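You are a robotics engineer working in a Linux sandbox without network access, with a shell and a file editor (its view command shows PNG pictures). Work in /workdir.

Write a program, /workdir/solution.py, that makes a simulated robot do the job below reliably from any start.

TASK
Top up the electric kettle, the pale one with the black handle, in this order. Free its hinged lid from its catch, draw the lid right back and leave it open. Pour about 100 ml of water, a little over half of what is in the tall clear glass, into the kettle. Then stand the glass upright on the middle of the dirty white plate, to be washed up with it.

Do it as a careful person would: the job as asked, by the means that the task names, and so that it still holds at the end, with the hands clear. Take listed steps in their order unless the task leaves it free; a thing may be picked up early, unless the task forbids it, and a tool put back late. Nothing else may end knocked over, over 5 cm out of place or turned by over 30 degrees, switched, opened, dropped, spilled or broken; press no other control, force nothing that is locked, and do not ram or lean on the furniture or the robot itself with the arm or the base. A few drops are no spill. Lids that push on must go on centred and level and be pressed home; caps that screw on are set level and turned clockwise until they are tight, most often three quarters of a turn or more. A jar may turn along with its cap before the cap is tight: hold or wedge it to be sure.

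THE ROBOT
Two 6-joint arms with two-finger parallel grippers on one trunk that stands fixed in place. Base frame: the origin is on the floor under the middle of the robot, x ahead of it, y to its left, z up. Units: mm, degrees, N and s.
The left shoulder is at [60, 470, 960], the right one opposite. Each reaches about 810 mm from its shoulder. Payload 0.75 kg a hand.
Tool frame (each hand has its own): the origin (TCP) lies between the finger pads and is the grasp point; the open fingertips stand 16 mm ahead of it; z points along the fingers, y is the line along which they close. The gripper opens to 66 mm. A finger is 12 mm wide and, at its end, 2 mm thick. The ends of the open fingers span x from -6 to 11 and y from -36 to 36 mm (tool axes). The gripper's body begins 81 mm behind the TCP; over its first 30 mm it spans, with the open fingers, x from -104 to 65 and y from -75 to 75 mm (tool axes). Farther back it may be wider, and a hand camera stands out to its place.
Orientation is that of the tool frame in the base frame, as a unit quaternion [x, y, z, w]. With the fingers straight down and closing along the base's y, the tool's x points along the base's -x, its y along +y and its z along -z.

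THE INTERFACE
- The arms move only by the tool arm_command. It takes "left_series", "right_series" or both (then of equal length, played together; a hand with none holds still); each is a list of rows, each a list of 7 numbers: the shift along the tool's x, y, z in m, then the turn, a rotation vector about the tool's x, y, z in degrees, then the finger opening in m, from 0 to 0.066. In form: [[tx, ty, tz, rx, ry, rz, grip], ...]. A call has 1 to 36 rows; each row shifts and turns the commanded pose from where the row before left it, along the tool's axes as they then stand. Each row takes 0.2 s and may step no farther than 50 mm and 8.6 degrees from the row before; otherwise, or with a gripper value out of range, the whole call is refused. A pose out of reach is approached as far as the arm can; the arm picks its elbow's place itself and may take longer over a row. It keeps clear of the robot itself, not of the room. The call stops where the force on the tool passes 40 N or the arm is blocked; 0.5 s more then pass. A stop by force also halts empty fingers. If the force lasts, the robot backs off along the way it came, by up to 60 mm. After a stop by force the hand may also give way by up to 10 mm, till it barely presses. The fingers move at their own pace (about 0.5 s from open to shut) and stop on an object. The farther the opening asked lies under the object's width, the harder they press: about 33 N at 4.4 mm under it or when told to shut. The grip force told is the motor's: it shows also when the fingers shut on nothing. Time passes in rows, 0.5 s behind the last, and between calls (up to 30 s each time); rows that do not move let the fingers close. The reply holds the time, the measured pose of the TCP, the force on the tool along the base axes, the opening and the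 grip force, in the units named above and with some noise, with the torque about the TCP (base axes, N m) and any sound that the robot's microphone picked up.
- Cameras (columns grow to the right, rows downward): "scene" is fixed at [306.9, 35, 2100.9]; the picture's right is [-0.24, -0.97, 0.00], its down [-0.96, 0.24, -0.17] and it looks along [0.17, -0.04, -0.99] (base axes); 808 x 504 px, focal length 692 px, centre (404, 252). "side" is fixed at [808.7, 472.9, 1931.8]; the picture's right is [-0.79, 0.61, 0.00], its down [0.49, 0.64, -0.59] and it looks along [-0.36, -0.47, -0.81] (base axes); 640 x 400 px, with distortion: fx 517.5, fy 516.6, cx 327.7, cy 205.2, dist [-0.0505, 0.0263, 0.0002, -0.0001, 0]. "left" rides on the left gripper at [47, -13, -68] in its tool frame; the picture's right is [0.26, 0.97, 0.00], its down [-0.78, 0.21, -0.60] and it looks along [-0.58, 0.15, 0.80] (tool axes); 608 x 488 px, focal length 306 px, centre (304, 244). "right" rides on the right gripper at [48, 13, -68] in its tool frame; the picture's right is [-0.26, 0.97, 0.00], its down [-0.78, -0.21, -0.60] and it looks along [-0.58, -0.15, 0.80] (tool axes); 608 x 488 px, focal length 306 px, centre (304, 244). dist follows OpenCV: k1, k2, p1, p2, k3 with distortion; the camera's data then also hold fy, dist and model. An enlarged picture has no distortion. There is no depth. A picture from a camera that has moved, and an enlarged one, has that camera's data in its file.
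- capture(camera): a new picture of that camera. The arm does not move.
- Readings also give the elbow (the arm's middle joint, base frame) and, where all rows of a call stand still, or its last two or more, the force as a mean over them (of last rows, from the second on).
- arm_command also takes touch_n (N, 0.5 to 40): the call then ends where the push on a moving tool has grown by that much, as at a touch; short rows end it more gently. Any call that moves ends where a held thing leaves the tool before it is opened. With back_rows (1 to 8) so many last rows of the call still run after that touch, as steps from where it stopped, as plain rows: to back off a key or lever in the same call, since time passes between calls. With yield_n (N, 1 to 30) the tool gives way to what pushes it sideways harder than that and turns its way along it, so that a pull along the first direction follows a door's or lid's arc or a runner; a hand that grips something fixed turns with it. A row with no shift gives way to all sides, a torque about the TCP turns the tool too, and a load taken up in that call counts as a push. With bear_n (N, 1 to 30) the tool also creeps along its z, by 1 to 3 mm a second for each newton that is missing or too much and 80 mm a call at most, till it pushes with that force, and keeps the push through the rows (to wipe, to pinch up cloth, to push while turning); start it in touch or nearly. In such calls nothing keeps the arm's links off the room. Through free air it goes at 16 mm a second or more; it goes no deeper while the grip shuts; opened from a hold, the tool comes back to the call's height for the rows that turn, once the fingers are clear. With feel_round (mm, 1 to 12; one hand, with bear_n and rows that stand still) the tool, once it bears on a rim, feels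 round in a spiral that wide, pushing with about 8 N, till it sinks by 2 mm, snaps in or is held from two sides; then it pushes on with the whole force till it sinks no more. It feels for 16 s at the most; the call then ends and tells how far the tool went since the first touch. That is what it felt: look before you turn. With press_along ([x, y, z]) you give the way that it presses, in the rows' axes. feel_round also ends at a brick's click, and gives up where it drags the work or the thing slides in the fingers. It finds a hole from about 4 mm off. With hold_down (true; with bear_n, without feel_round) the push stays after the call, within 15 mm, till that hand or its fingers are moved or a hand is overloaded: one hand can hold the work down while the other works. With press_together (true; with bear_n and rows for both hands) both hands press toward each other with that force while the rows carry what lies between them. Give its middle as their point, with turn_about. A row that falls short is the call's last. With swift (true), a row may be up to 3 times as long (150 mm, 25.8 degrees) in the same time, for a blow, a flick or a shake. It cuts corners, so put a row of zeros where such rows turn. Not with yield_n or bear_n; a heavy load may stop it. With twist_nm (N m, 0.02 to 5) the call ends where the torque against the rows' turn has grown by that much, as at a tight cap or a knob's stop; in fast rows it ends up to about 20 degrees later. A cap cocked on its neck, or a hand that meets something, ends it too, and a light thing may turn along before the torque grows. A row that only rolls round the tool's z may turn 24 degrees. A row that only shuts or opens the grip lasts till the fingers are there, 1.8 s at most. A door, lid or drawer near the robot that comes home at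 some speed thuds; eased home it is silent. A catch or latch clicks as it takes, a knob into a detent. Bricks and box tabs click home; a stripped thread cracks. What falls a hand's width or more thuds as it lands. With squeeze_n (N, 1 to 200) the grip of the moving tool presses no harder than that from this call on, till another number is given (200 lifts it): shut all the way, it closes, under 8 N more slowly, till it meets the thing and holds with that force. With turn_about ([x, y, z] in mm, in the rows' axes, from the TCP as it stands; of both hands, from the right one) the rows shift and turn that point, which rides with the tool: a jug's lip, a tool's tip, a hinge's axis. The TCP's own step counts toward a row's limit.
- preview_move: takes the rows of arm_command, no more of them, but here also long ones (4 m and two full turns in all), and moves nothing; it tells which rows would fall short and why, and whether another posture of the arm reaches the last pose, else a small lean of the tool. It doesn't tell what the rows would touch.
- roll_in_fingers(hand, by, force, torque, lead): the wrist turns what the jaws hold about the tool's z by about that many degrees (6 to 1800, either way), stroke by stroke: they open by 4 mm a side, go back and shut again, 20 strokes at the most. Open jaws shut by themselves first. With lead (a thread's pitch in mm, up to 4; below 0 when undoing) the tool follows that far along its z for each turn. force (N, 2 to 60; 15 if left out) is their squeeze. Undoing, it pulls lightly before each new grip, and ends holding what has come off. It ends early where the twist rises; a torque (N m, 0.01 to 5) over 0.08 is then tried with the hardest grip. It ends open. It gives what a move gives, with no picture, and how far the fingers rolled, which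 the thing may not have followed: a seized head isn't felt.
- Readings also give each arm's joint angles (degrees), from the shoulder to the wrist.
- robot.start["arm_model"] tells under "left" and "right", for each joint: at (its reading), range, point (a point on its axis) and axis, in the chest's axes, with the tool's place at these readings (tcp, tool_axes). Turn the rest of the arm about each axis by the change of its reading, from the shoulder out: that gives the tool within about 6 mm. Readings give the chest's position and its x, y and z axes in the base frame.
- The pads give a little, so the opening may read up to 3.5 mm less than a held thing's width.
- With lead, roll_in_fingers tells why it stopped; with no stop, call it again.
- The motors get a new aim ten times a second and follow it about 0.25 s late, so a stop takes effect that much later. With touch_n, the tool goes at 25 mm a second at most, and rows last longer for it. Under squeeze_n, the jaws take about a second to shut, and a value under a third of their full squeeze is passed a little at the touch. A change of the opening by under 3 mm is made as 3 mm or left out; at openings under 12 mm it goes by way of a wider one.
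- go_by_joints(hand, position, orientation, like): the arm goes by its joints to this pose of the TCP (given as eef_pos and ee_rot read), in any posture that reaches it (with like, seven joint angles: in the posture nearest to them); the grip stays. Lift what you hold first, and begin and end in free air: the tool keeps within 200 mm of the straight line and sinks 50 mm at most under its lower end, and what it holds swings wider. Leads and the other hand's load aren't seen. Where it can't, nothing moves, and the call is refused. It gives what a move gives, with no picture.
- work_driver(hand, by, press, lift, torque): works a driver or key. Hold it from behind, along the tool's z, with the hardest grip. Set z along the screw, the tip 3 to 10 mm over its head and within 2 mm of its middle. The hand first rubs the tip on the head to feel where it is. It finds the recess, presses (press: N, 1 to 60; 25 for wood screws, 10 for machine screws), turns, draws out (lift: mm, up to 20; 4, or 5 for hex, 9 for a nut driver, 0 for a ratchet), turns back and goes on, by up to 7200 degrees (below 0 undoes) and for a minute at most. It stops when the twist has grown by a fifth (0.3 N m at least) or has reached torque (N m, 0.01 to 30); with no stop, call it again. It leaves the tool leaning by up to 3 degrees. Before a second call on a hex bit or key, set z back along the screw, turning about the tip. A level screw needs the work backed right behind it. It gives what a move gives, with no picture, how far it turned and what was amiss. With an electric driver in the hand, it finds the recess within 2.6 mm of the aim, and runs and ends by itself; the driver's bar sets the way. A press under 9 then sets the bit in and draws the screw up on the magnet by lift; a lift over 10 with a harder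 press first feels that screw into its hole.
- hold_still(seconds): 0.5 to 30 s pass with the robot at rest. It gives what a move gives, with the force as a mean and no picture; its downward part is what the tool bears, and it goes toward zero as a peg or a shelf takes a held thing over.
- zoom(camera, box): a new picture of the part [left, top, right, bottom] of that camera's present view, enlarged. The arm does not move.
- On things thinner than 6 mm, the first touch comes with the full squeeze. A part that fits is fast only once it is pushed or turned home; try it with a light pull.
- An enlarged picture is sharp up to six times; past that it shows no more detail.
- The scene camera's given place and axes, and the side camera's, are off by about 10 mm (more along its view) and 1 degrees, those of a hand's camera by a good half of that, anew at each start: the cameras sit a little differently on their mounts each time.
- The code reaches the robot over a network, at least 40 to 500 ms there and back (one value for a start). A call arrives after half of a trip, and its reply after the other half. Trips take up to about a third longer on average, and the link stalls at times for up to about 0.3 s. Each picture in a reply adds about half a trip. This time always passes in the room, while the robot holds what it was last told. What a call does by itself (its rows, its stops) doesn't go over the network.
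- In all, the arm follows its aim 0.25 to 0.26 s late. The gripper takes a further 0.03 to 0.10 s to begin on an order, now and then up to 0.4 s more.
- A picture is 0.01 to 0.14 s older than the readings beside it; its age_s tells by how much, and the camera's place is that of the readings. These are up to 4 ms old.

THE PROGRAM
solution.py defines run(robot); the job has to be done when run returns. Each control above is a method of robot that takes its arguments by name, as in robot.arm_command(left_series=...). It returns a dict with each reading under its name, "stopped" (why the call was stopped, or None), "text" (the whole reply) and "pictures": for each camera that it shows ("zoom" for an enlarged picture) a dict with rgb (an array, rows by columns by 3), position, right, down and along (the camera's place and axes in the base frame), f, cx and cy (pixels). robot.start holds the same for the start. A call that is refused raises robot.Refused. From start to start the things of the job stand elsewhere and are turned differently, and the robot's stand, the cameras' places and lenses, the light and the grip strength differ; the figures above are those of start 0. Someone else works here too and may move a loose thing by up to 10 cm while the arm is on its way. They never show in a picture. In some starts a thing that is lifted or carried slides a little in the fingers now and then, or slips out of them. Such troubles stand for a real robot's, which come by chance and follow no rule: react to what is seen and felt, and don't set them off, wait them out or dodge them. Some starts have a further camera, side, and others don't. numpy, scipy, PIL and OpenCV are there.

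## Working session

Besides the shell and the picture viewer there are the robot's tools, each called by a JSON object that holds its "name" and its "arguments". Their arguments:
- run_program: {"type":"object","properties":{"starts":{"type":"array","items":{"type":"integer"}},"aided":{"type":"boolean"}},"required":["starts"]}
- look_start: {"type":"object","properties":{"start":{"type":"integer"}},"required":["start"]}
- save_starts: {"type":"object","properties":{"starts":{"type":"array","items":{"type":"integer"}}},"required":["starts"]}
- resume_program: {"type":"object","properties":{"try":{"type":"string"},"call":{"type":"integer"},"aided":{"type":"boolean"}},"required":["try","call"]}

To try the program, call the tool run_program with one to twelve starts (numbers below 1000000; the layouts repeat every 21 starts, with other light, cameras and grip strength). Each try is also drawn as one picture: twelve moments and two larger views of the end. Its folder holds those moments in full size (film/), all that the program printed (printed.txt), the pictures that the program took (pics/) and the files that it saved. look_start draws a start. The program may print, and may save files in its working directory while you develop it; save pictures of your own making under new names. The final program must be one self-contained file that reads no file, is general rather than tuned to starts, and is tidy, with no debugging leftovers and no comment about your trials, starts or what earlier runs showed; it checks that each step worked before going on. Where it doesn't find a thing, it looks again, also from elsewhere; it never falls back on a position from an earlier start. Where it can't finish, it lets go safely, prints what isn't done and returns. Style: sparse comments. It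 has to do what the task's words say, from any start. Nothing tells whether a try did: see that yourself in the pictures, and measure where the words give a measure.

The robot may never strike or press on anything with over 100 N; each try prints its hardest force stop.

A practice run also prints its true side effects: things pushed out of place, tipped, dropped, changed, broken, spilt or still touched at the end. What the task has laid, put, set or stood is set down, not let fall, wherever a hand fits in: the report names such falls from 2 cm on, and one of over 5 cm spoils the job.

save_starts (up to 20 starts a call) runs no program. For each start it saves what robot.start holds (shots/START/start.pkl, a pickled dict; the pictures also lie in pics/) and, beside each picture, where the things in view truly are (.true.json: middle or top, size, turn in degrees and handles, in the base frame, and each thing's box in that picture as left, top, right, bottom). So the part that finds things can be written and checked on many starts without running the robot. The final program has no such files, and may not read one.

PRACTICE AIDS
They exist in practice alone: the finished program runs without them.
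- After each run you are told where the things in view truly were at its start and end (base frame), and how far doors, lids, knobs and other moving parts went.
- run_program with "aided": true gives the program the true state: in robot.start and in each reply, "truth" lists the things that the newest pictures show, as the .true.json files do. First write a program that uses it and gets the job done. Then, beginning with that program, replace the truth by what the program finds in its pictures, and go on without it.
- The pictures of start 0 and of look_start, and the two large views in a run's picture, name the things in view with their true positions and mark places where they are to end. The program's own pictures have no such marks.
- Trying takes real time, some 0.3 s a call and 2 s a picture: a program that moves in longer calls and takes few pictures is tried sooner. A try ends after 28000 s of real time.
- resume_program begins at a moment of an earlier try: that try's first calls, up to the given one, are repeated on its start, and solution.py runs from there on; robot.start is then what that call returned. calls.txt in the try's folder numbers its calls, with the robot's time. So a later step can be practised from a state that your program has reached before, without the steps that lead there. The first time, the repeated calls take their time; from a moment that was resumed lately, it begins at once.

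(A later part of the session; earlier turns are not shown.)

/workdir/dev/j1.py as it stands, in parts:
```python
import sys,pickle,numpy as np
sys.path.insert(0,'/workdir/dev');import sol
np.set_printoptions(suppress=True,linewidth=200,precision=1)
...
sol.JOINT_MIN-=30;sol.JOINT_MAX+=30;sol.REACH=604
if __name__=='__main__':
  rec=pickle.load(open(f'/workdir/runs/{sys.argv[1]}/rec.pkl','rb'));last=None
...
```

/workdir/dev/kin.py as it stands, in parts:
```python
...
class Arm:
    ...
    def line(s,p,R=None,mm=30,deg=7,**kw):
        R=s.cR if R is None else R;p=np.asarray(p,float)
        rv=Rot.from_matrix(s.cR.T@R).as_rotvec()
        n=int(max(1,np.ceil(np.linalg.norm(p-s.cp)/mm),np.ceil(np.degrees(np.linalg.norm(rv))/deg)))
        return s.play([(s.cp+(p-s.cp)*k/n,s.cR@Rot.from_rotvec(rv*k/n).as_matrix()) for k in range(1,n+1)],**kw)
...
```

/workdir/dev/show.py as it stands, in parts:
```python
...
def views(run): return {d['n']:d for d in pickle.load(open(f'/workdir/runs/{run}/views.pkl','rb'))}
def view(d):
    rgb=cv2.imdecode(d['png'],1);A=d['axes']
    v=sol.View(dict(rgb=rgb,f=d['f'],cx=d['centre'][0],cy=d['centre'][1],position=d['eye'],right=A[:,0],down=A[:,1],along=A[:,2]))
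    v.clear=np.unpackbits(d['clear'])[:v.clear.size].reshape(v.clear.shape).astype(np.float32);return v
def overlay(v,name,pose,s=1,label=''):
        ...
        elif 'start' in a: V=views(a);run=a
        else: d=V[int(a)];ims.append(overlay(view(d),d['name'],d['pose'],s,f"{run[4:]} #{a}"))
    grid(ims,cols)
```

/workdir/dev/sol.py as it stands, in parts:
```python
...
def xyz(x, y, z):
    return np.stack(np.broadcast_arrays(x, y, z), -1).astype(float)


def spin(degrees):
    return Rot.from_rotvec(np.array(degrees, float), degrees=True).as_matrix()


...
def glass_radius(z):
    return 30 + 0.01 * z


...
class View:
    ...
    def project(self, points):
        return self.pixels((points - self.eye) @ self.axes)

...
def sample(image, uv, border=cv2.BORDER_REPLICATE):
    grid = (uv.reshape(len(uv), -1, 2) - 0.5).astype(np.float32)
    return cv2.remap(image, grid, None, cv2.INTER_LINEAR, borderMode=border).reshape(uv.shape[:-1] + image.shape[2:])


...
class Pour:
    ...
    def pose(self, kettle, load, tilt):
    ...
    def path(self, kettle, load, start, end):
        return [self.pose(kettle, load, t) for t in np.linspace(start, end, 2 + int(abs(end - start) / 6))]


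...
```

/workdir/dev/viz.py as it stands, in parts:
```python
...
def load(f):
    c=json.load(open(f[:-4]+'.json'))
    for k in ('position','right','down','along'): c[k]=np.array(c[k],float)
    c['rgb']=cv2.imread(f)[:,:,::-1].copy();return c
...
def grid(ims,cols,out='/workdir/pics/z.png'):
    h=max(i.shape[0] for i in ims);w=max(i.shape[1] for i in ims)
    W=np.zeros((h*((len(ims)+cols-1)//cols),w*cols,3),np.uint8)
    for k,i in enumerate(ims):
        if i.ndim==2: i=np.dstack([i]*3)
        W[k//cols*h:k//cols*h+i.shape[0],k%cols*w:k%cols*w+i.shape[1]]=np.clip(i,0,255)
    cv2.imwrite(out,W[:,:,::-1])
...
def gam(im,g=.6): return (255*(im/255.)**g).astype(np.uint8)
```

View /workdir/pics/z.png

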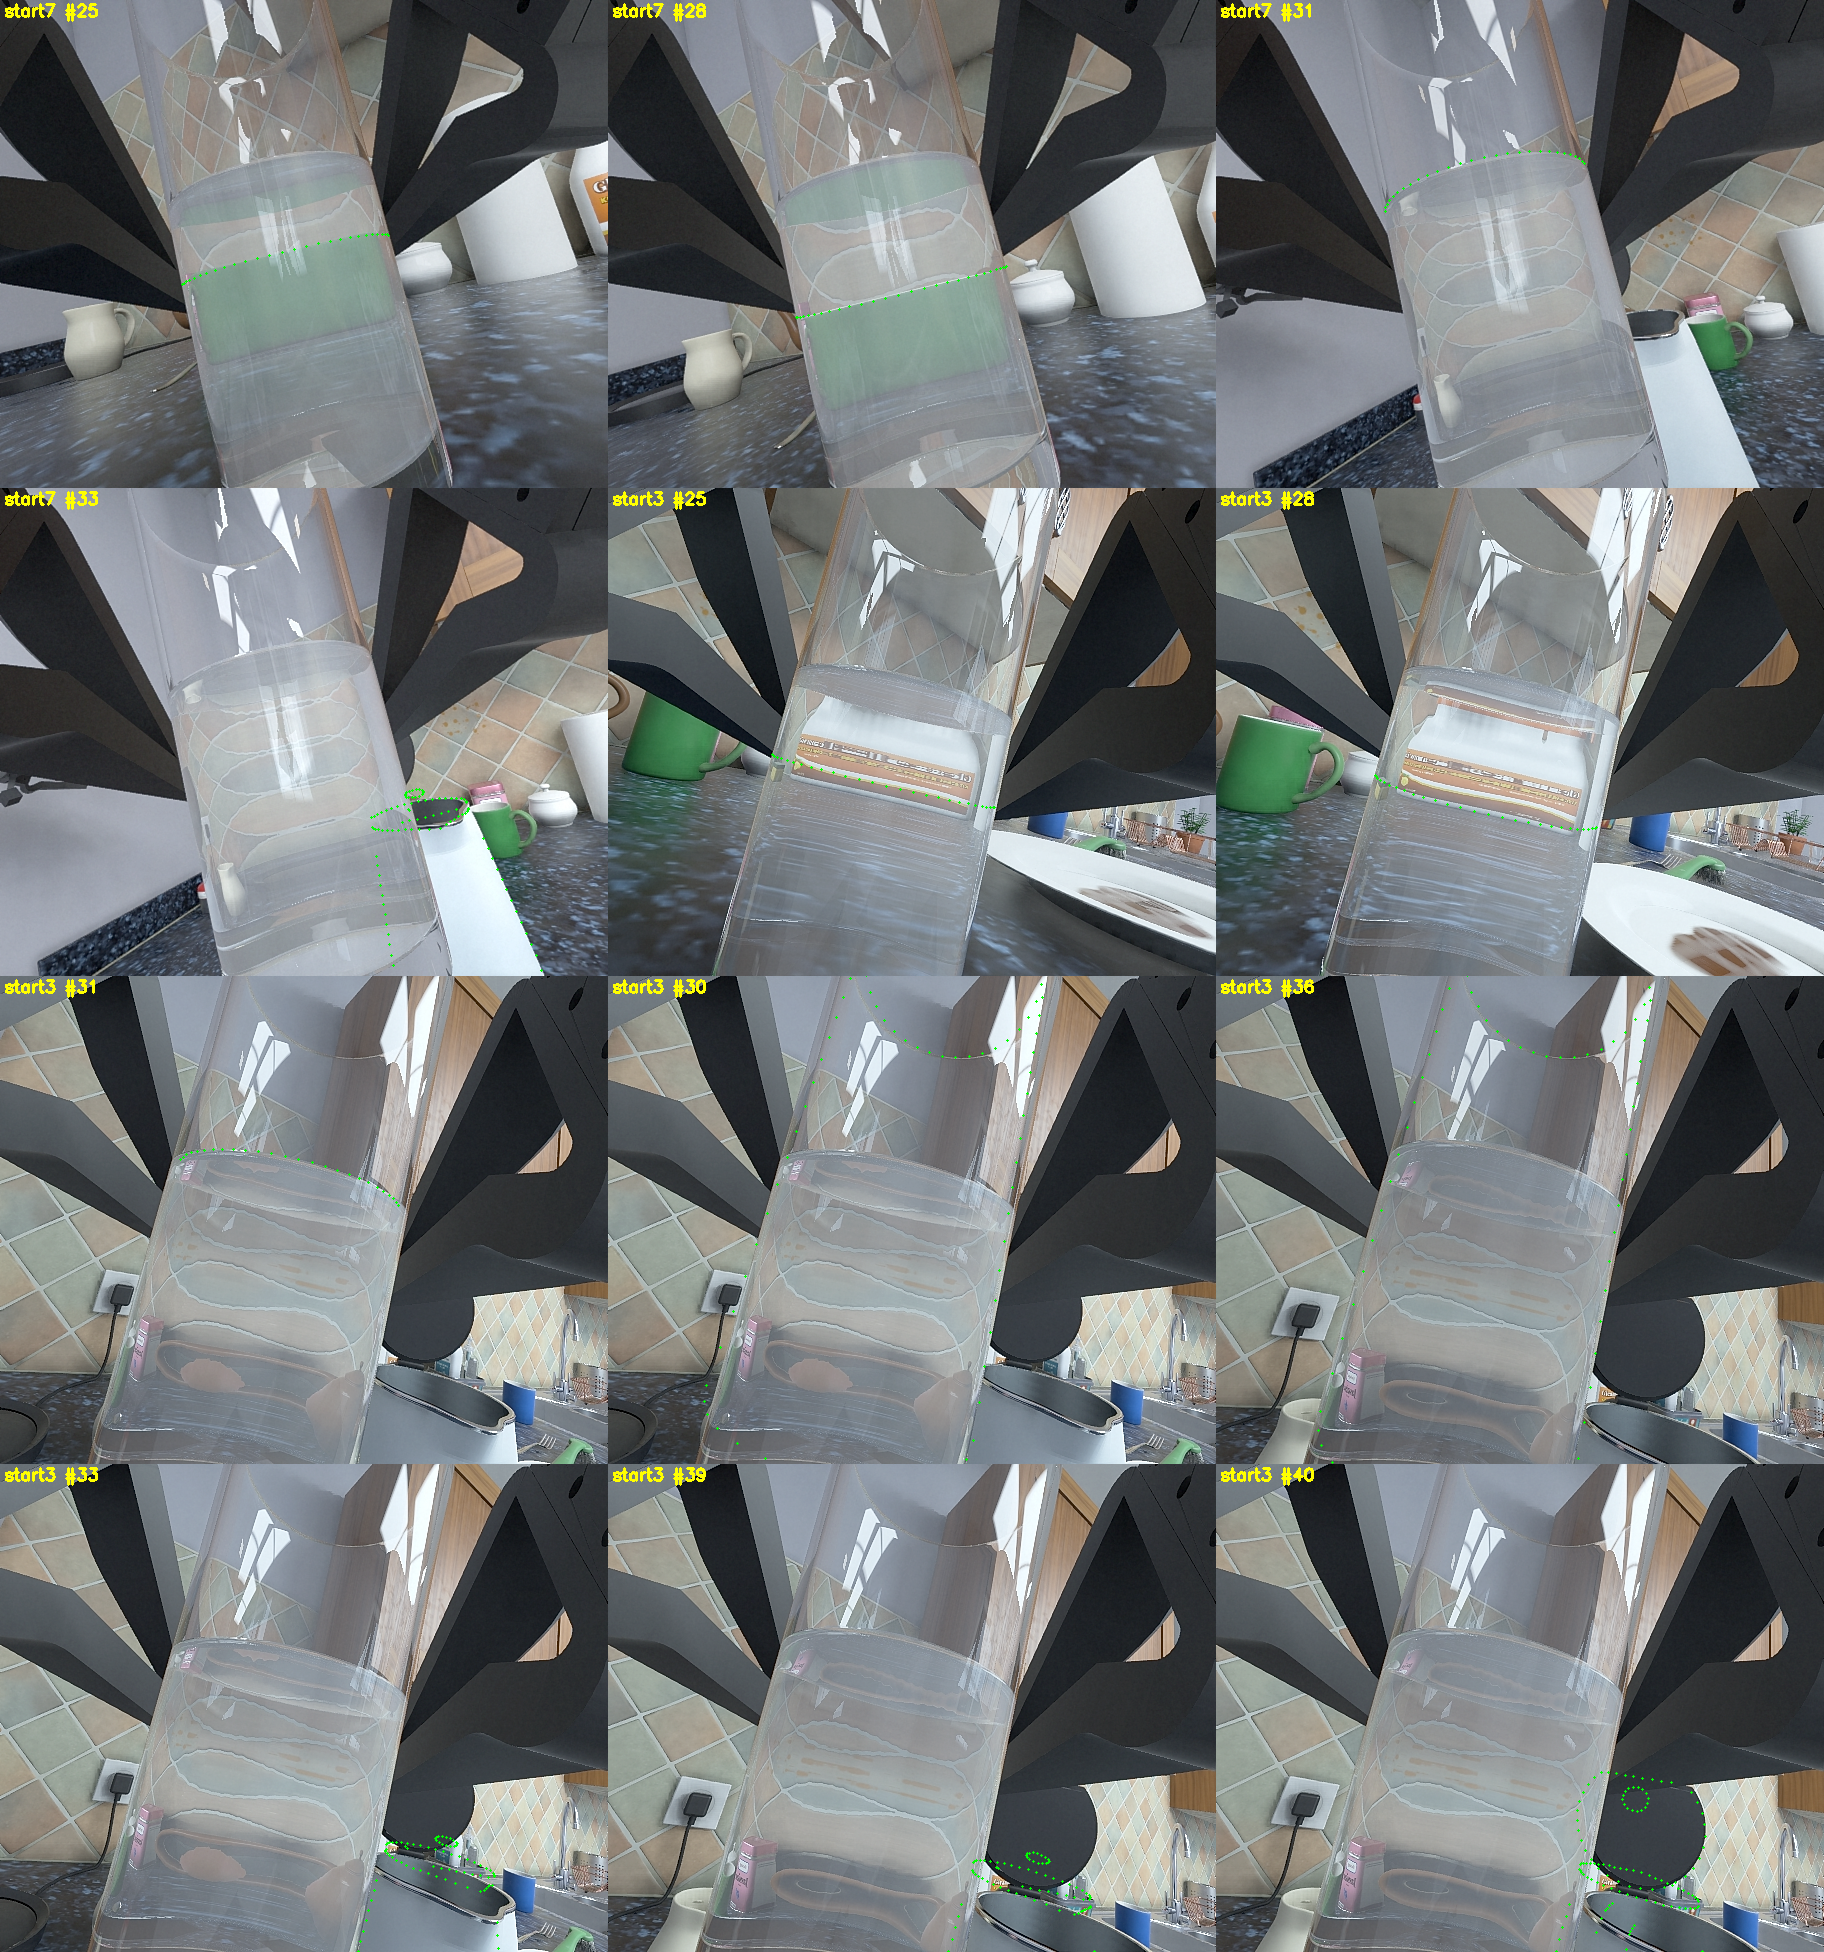

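```bash
cd /workdir; ls runs; for r in runs/01[0-4]*; do echo $r $(grep -c "^pour" $r/log.txt); done
```

```text
002_start1
004_start0
005_start0
006_start0
007_start12
008_start1
008_start10
008_start11
008_start13
008_start2
008_start3
008_start4
008_start5
008_start6
008_start7
008_start8
008_start9
009_start3
009_start7
010_start3
010_start7
011_start3
011_start7
012_start10
012_start4
012_start7
012_start8
013_start3
013_start7
014_start3
014_start7
015_start3
015_start7
016_start3
016_start7
runs/010_start3 0
runs/010_start7 1
runs/011_start3 0
runs/011_start7 0
runs/012_start10 0
runs/012_start4 0
runs/012_start7 0
runs/012_start8 0
runs/013_start3 0
runs/013_start7 0
runs/014_start3 0
runs/014_start7 0
```

```bash
cd /workdir; sed -n '/^pour/,$p' runs/010_start7/log.txt | cut -c1-160; ls runs/010_start7/pics | tail -20; cat dev/viz.py
```

```text
pour right
settle 2
  -> settle ('right', array([ 46.3,  20.4,  74.3,  17.6,  25.6, -26.4]), array([ 1.3,  2.4, -3. ]), array([ 0.1, -0.2,  0. ]), 'sag', array([-5.4, -3.6, 42.1]))
see_load right
  #27 look right fix [-8.1 -2.4  3.1] True
  #28 glass_outline [ 474.7    2.1 1031.6    3.3   -0.3    0. ] sharp 0.13 true=True err [ 0.3 -0.3 -0.5] tilt 3
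  -> see_load [(array([ 3.9, -0.3, -6.8]), array([-49.6,  -0.1, -28.7]), 58.1)]
  #29 level 81.2 ml 167.6
settle 2
  -> settle ('right', array([ 62.3,  24.4,  62.6, -59.5,  44. ,  -9.7]), array([-0. ,  0. ,  1.1]), array([0.5, 3.5, 0.3]), 'sag', array([ 0.7, -3.1, 16.2]))
  #30 look right fix [-0.3 -0.5  6.7] True
  #31 look right fix [-0.1 -0.7  6.6] True
  #32 look right fix [-0.  -0.7  6.6] True
settle 2
  -> settle ('right', array([ 43.8,  22.5,  68.8,  27.7,  34.2, -39.4]), array([ 1.7, -0.7,  0.3]), array([ 0.3, -0.1,  0. ]), 'sag', array([-4.7, -4.7, 48.6]))
see_load right
  #33 look right fix [-0.  -0.7  6.6] False
  #34 glass_outline [ 476.1   -1.8 1038.4   -1.     1.1    0. ] sharp 0.11 true=False err [-0.4  1.5 -0.6] tilt 1
  -> see_load [(array([ 3.3, -0.6, -5.9]), array([-50.3,  -0.4, -27.5]), 58.1)]
  #35 level 65.0 ml 127.1
settle 2
  TROUBLE in settle the right hand is not where it was sent
  TROUBLE in pour the right hand is not where it was sent
102_right.json
102_right.png
108_right.json
108_right.png
111_right.json
111_right.png
123_right.json
123_right.png
127_right.json
127_right.png
135_right.json
135_right.png
143_right.json
143_right.png
147_right.json
147_right.png
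150_right.json
150_right.png
157_right.json
157_right.png
import json,numpy as np,cv2
def load(f):
    c=json.load(open(f[:-4]+'.json'))
    for k in ('position','right','down','along'): c[k]=np.array(c[k],float)
    c['rgb']=cv2.imread(f)[:,:,::-1].copy();return c
def proj(c,P):
    d=np.asarray(P,float)-c['position'];z=d@c['along']
    return np.stack([c['cx']+c['f']*(d@c['right'])/z,c['cy']+c['f']*(d@c['down'])/z],-1)
def circ(x,y,z,r,n=60):
    t=np.linspace(0,2*np.pi,n);return np.stack([x+r*np.cos(t),y+r*np.sin(t),z+0*t],-1)
def draw(im,uv,col=(0,255,0),s=1):
    for u,v in np.asarray(uv).reshape(-1,2):
        if abs(u)<1e4 and abs(v)<1e4: cv2.circle(im,(int(u*s),int(v*s)),1,col,-1)
def grid(ims,cols,out='/workdir/pics/z.png'):
    h=max(i.shape[0] for i in ims);w=max(i.shape[1] for i in ims)
    W=np.zeros((h*((len(ims)+cols-1)//cols),w*cols,3),np.uint8)
    for k,i in enumerate(ims):
        if i.ndim==2: i=np.dstack([i]*3)
        W[k//cols*h:k//cols*h+i.shape[0],k%cols*w:k%cols*w+i.shape[1]]=np.clip(i,0,255)
    cv2.imwrite(out,W[:,:,::-1])
def rect(c,o,ex,ey,x0,x1,y0,y1,s,gridmm=10):
    xs=np.arange(x0,x1,1/s);ys=np.arange(y1,y0,-1/s)
    P=np.asarray(o,float)+xs[None,:,None]*np.asarray(ex,float)+ys[:,None,None]*np.asarray(ey,float)
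    uv=(proj(c,P)-.5).astype(np.float32)
    im=cv2.remap(c['rgb'],uv[...,0],uv[...,1],cv2.INTER_CUBIC)
    if gridmm:
        for x in range(int(np.ceil(x0/gridmm))*gridmm,int(x1),gridmm):
            for y in range(int(np.ceil(y0/gridmm))*gridmm,int(y1),gridmm):
                cv2.circle(im,(int((x-x0)*s),int((y1-y)*s)),2 if x%50==0 and y%50==0 else 1,(255,0,0) if x==0 or y==0 else (0,255,0),-1)
            if x%20==0: cv2.putText(im,str(x),(int((x-x0)*s)-8,12),0,.4,(255,255,0))
        for y in range(int(np.ceil(y0/20))*20,int(y1),20): cv2.putText(im,str(y),(0,int((y1-y)*s)+4),0,.4,(255,255,0))
    return im
def gam(im,g=.6): return (255*(im/255.)**g).astype(np.uint8)
```

```bash
cd /workdir; python3 - <<'E'
import sys,glob; sys.path.insert(0,'dev')
from viz import *
fs=sorted(glob.glob('runs/010_start7/pics/*_right.png'))[-6:]
grid([gam(load(f)['rgb'],.75)[::-1,::-1] for f in fs],3)
E
```

```text
(no output)
```

View /workdir/pics/z.png

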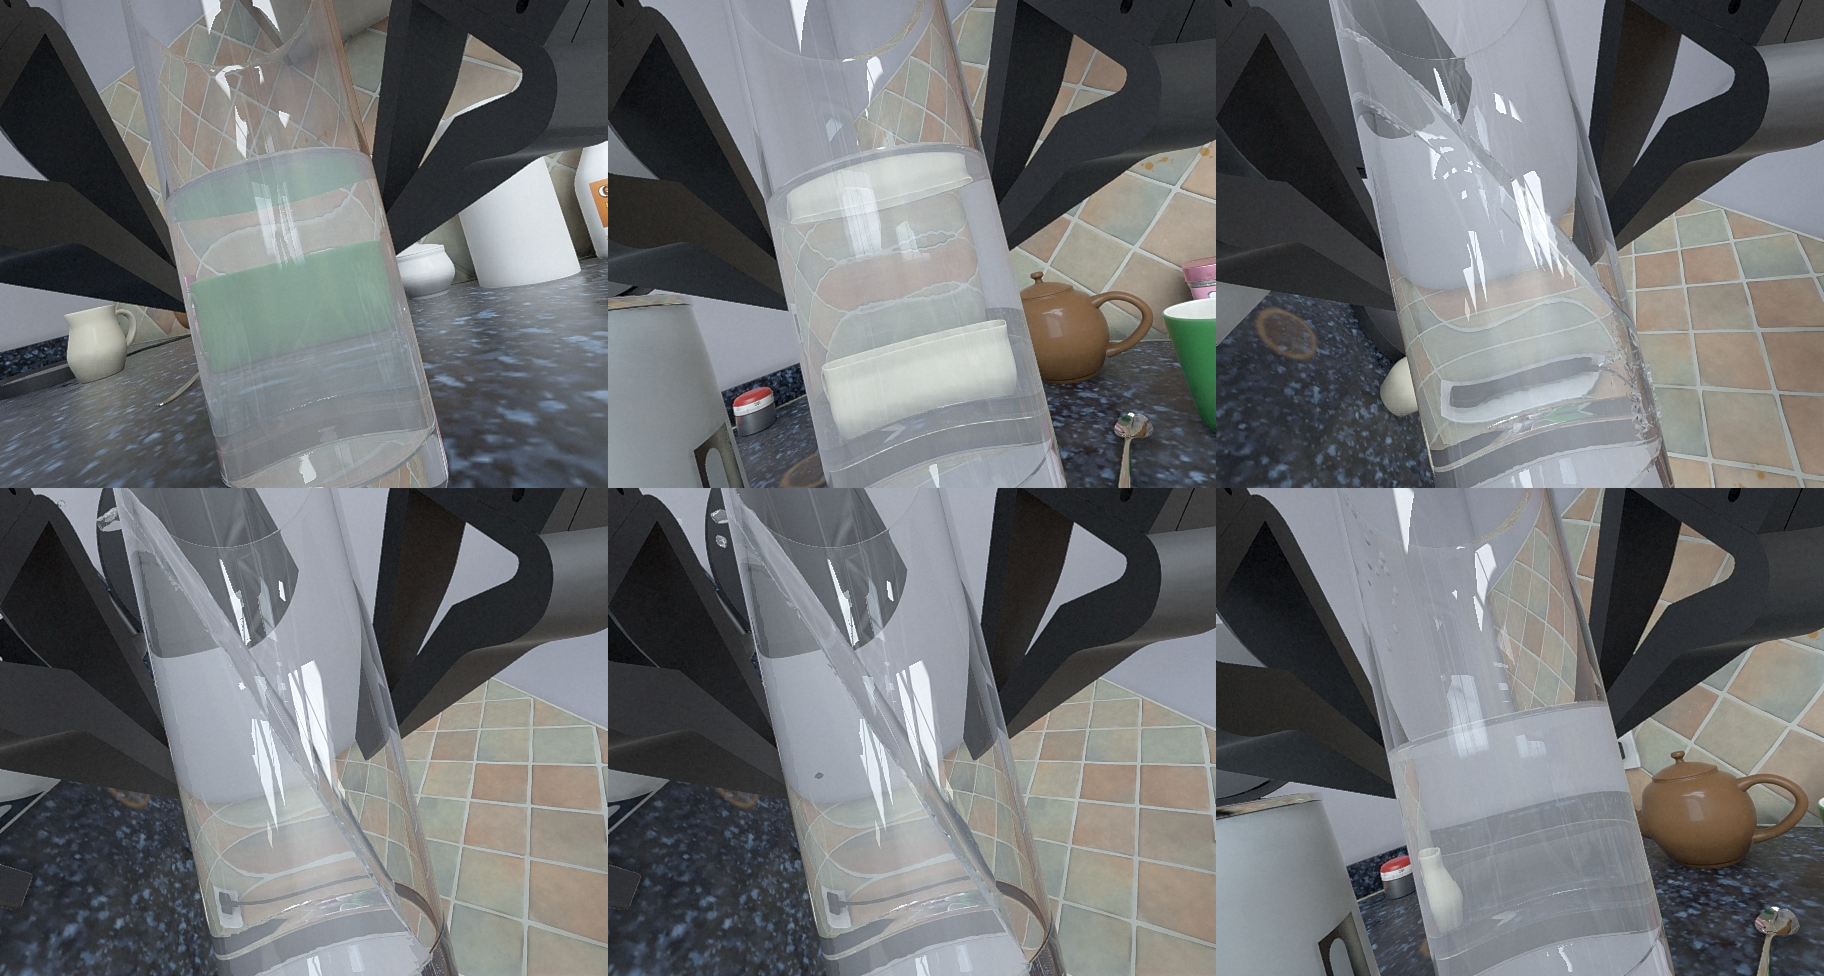

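```bash
cd /workdir; python3 - <<'E'
import sys,pickle; sys.path.insert(0,'dev')
import numpy as np; np.set_printoptions(suppress=True,precision=1,linewidth=170)
import sol
for run in ('016_start3','016_start7'):
  R=pickle.load(open(f'runs/{run}/rec.pkl','rb'))
  print(R[-1]['T']['tall glass'])
  for r in R[-14:]:
    g=r['T']['tall glass']; A=r['R']@r['fix']
    print(r['arm'],r['n'],r['q'],'in tool',A.T@(np.array(g['centre'])-r['p']),g.get('tilt'),g['yaw'],'F',r['force'], 'up in tool',A[2]*57.3)
E
grep -n "set_grip\|see_load" runs/010_start7/log.txt runs/012*/log.txt | cut -c1-170 | tail -30
```

```text
{'name': 'tall glass', 'centre': [511.0, 439.0, 1189.0], 'size': [64.0, 62.0, 150.0], 'yaw': 129.0, 'tilt': 8, 'foot_top_z': [1110.0, 1269.0]}
left 1 [-41.4  24.2  92.   -1.8   1.6   4.1] in tool [-19.7   2.   34.7] 0 123.0 F [-14.3, 11.2, -1.1] up in tool [-50.6   0.  -26.9]
left 3 [-41.2  25.   90.6  -3.7   2.3   6. ] in tool [-17.3   0.5  30.8] 0 123.0 F [-14.0, 10.7, -0.4] up in tool [-50.5   0.  -27. ]
left 1 [-41.2  25.2  90.6  -3.5   2.3   5.8] in tool [-19.1   0.6  29.8] 0 123.0 F [-10.7, 9.0, 1.9] up in tool [-50.5   0.1 -27.1]
left 7 [-41.3  31.3  79.7   0.2   6.8   2. ] in tool [-0.5  0.7 -0.7] 0 123.0 F [-16.4, 13.4, -1.5] up in tool [-50.5   0.1 -27. ]
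left 3 [-41.3  31.4  79.6   0.1   6.9   2. ] in tool [-0.4  1.  -0.9] 0 123.0 F [-13.8, 12.4, 1.2] up in tool [-50.6   0.  -27. ]
left 1 [-41.4  31.4  79.5   1.4   6.9   0.8] in tool [-0.1  1.  -0.9] 0 123.0 F [-6.8, 8.2, -1.8] up in tool [-50.6   0.  -27. ]
left 7 [-41.3  29.1  74.9  -1.2  14.7   3.5] in tool [-0.2  0.3 -0.6] 1 123.0 F [-0.5, 0.3, -14.5] up in tool [-50.2  -0.  -27.7]
left 1 [-41.3  29.1  74.8  -1.2  14.8   3.5] in tool [-0.4  0.2 -0.9] 1 123.0 F [1.2, 0.6, -15.9] up in tool [-50.2  -0.1 -27.7]
left 28 [ 19.7 -13.1 102.4 -59.5  59.2  77. ] in tool [ 2.7 -0.1 -5.8] 4 130.0 F [-12.9, -7.2, -13.7] up in tool [-51.6   2.1 -24.8]
left 1 [ 19.7 -13.1 102.3 -59.5  59.2  77. ] in tool [ 1.7  0.5 -5.4] 4 130.0 F [-12.3, -7.2, -12.5] up in tool [-51.6   2.1 -24.8]
left 1 [ 19.7 -13.1 102.2 -59.5  59.2  77. ] in tool [ 2.2  0.1 -5.2] 4 130.0 F [-9.4, -6.1, -10.9] up in tool [-51.6   2.2 -24.7]
left 6 [ 14.   -8.6  99.5 -63.8  52.8  78.4] in tool [ 1.6 -0.5 -4.9] 8 129.0 F [-14.4, -0.9, -13.1] up in tool [-53.3   1.9 -20.9]
left 1 [ 13.9  -8.6  99.4 -63.7  52.7  78.3] in tool [ 2.  -0.3 -5.2] 8 129.0 F [-15.0, -1.5, -11.7] up in tool [-53.3   2.  -20.9]
left 1 [ 13.9  -8.5  99.3 -63.7  52.7  78.3] in tool [ 2.3 -0.5 -5.3] 8 129.0 F [-12.5, -0.6, -10.0] up in tool [-53.4   1.6 -20.6]
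{'name': 'tall glass', 'centre': [110.0, 3.0, 1195.0], 'size': [64.0, 62.0, 150.0], 'yaw': 147.0, 'tilt': 1, 'foot_top_z': [1119.0, 1270.0]}
right 1 [ 33.4  -8.4 133.2   2.7  -5.7  -9.2] in tool [-44.4   1.3 105.8] 0 144.0 F [1.1, -0.2, 7.0] up in tool [-50.3   0.1 -27.5]
right 5 [ 33.6   2.3 124.9  -0.6  -8.2  -6.2] in tool [-35.4  -1.6  54.3] 0 144.0 F [-10.2, -7.9, 0.6] up in tool [-50.4  -0.  -27.3]
right 1 [ 33.6   2.3 124.8  -0.6  -8.2  -6.2] in tool [-35.1  -1.7  54.1] 0 144.0 F [-10.2, -8.4, 1.2] up in tool [-50.4  -0.  -27.3]
right 4 [ 33.5   7.  119.3  -3.   -7.8  -4. ] in tool [-24.3  -2.4  29.1] 0 144.0 F [-12.9, -6.3, -1.1] up in tool [-50.6  -0.  -26.9]
right 1 [ 33.5   7.1 119.2  -3.   -7.7  -3.9] in tool [-24.   -2.4  29. ] 0 144.0 F [-11.0, -5.7, -0.2] up in tool [-50.6  -0.  -26.9]
right 3 [ 33.5   7.6 118.6   1.4  -7.7  -8.2] in tool [-23.1  -0.1  25.4] 0 144.0 F [-11.8, -8.8, -0.3] up in tool [-50.5  -0.1 -27. ]
right 7 [ 33.5  13.3 110.3   1.2  -5.   -8. ] in tool [-5.6 -0.6 -5.8] 0 144.0 F [-12.2, -8.7, -0.9] up in tool [-50.5  -0.2 -27. ]
right 3 [ 33.5  13.3 110.2  -1.8  -5.1  -5.3] in tool [-5.5 -2.2 -6. ] 0 145.0 F [-7.3, -3.9, 3.4] up in tool [-50.6  -0.2 -26.9]
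right 1 [ 33.5  13.4 110.1   2.6  -5.1  -9.3] in tool [-5.6 -2.5 -6. ] 0 144.0 F [-10.8, -8.1, -5.2] up in tool [-50.6  -0.  -26.9]
right 7 [ 33.5   9.2 106.    4.9   3.8 -11.9] in tool [-6. -2. -6.] 0 145.0 F [-0.7, -0.1, -15.8] up in tool [-50.4   0.1 -27.3]
right 1 [ 33.5   9.1 105.9   4.9   3.8 -11.9] in tool [-5.3 -2.1 -5.9] 0 145.0 F [0.1, 1.3, -14.8] up in tool [-50.4  -0.1 -27.3]
right 26 [103.7   4.6  79.8 -58.2  73.6  67.7] in tool [-2.9  0.4 -5. ] 1 147.0 F [5.9, -17.3, -15.4] up in tool [-50.6   0.5 -26.8]
right 1 [103.7   4.6  79.7 -58.2  73.7  67.7] in tool [-2.8  1.  -4.3] 1 147.0 F [5.7, -16.4, -13.9] up in tool [-50.6   0.4 -26.9]
right 1 [103.7   4.6  79.6 -58.2  73.7  67.7] in tool [-3.3  0.7 -4.4] 1 147.0 F [4.9, -14.0, -12.7] up in tool [-50.6   0.4 -26.9]
runs/012_start4/log.txt:102:see_load right
runs/012_start4/log.txt:105:  -> see_load [(array([ 3.1,  0. , -2.9]), array([-50.7,  -0.3, -26.8]), 58.7)]
runs/012_start7/log.txt:9:set_grip 30
runs/012_start7/log.txt:10:  -> set_grip 30.0
runs/012_start7/log.txt:11:set_grip 66.0
runs/012_start7/log.txt:12:  -> set_grip 65.9
runs/012_start7/log.txt:23:set_grip 30
runs/012_start7/log.txt:24:  -> set_grip 30.0
runs/012_start7/log.txt:25:set_grip 66.0
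runs/012_start7/log.txt:26:  -> set_grip 65.9
runs/012_start7/log.txt:93:set_grip 0
runs/012_start7/log.txt:94:  -> set_grip 59.4
runs/012_start7/log.txt:95:see_load right
runs/012_start7/log.txt:98:  -> see_load [(array([ 1.1, -0.3, -3.8]), array([-50.2,  -0.1, -27.5]), 59.4)]
runs/012_start7/log.txt:99:see_load right
runs/012_start7/log.txt:102:  -> see_load [(array([ 0.5, -0.4, -4.5]), array([-49.4,   0.2, -29. ]), 59.4)]
runs/012_start8/log.txt:9:set_grip 30
runs/012_start8/log.txt:10:  -> set_grip 30.0
runs/012_start8/log.txt:11:set_grip 66.0
runs/012_start8/log.txt:12:  -> set_grip 65.9
runs/012_start8/log.txt:23:set_grip 30
runs/012_start8/log.txt:24:  -> set_grip 30.0
runs/012_start8/log.txt:25:set_grip 66.0
runs/012_start8/log.txt:26:  -> set_grip 65.9
runs/012_start8/log.txt:105:set_grip 0
runs/012_start8/log.txt:106:  -> set_grip 59.5
runs/012_start8/log.txt:107:see_load right
runs/012_start8/log.txt:110:  -> see_load [(array([ 2.9,  0.4, -2.4]), array([-50.2,   0.2, -27.7]), 59.5)]
runs/012_start8/log.txt:111:see_load right
runs/012_start8/log.txt:114:  -> see_load [(array([-4.1,  0.6, -4.8]), array([-50.8,   0.3, -26.5]), 59.5)]
```

```bash
cd /workdir; python3 - <<'E'
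import sys,pickle; sys.path.insert(0,'dev')
import numpy as np,cv2; np.set_printoptions(suppress=True,precision=1,linewidth=170)
import sol,show
from viz import *
V=show.views('016_start3')
ims=[]
for n in (24,30):
    v=show.view(V[n]); ims.append(show.overlay(v,'look',None,1.6,str(n)))
for n in (24,30):
    v=show.view(V[n]); ims.append(show.overlay(v,'glass_outline',V[n]['pose'],1.6,str(n)))
grid(ims,2)
E
```

```text
(no output)
```

View /workdir/pics/z.png

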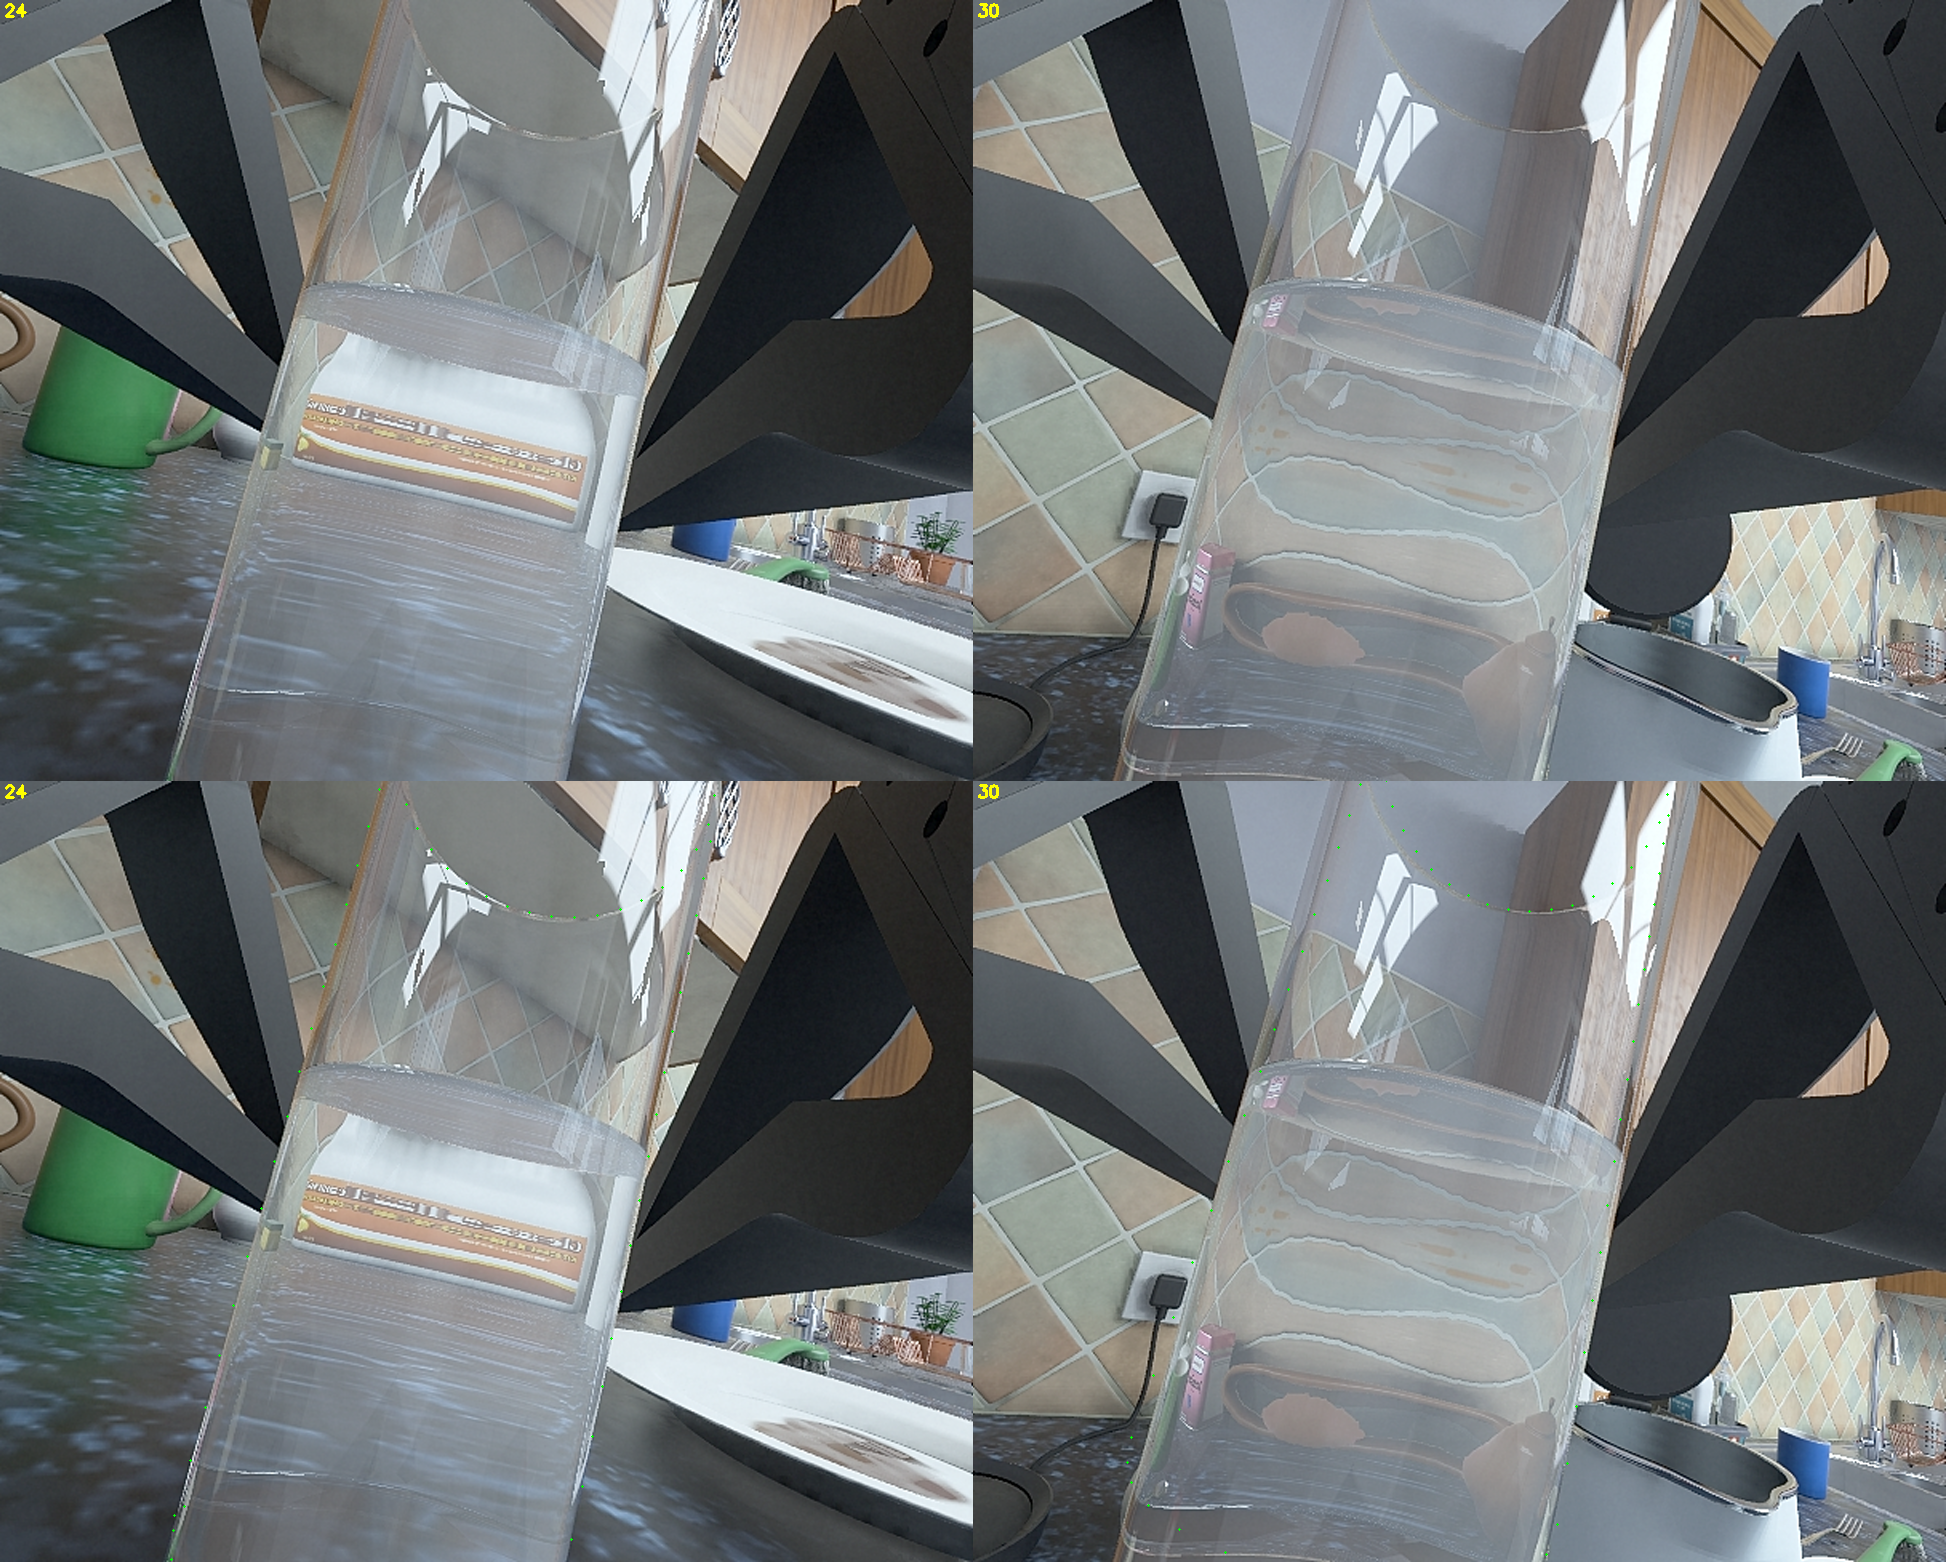

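```bash
cd /workdir; cat > dev/rectg.py <<'E'
import sys,pickle; sys.path.insert(0,'/workdir/dev')
import numpy as np,cv2
import sol,show
from viz import *
def rectified(v,pose,s=4,z0=-5,z1=160,half=38):
    """columns: impact parameter of the ray; rows: height at the tangent point"""
    R=sol.spin(pose[3:6]); e=R.T@(v.eye-pose[:3]); D=np.hypot(e[0],e[1]); t0=np.arctan2(e[1],e[0])
    b=np.arange(-half,half,1/s); z=np.arange(z1,z0,-1/s)
    t=t0+np.arccos(b/D)
    P=sol.xyz(b[None]*np.cos(t)[None],b[None]*np.sin(t)[None],z[:,None])@R.T+pose[:3]
    im=sol.sample(v.rgb,v.project(P),cv2.BORDER_CONSTANT)
    im=gam(im,.75).copy()
    for zz in range(0,151,10):
        for sg in (1,-1):
            for dr,c in ((0,(0,255,0)),(-2.5,(255,0,0))):
                cv2.circle(im,(int((sg*(sol.glass_radius(zz)+dr)+half)*s),int((z1-zz)*s)),1,c,-1)
    return im
def unrolled(v,pose,r=30.3,s=4,z0=0,z1=125):
    R=sol.spin(pose[3:6]); e=R.T@(v.eye-pose[:3]); D=np.hypot(e[0],e[1]); t0=np.arctan2(e[1],e[0])
    b=np.arange(-r*.995,r*.995,1/s); z=np.arange(z1,z0,-1/s)
    t=t0+np.arcsin(b/r)-np.arcsin(b/D)
    P=sol.xyz(r*np.cos(t)[None],r*np.sin(t)[None],z[:,None])@R.T+pose[:3]
    im=gam(sol.sample(v.rgb,v.project(P),cv2.BORDER_CONSTANT),.75).copy()
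    for zz in range(z0,z1,10):
        cv2.line(im,(0,int((z1-zz)*s)),(8,int((z1-zz)*s)),(255,0,0)); cv2.putText(im,str(zz),(10,int((z1-zz)*s)+4),0,.35,(255,255,0))
    return im
if __name__=='__main__':
    ims=[];f=rectified;cols=6
    for a in sys.argv[1:]:
        if a=='u': f=unrolled
        elif a.startswith('c='): cols=int(a[2:])
        elif 'start' in a: V=show.views(a);run=a
        else:
            d=V[int(a)];im=f(show.view(d),d.get('glass',d['pose']));cv2.putText(im,f'{run[4:]} #{a}',(40,14),0,.5,(255,255,0));ims.append(im)
    grid(ims,cols)
E
python3 dev/rectg.py 016_start7 22 24 27 30 016_start3 22 24
```

```text
(no output)
```

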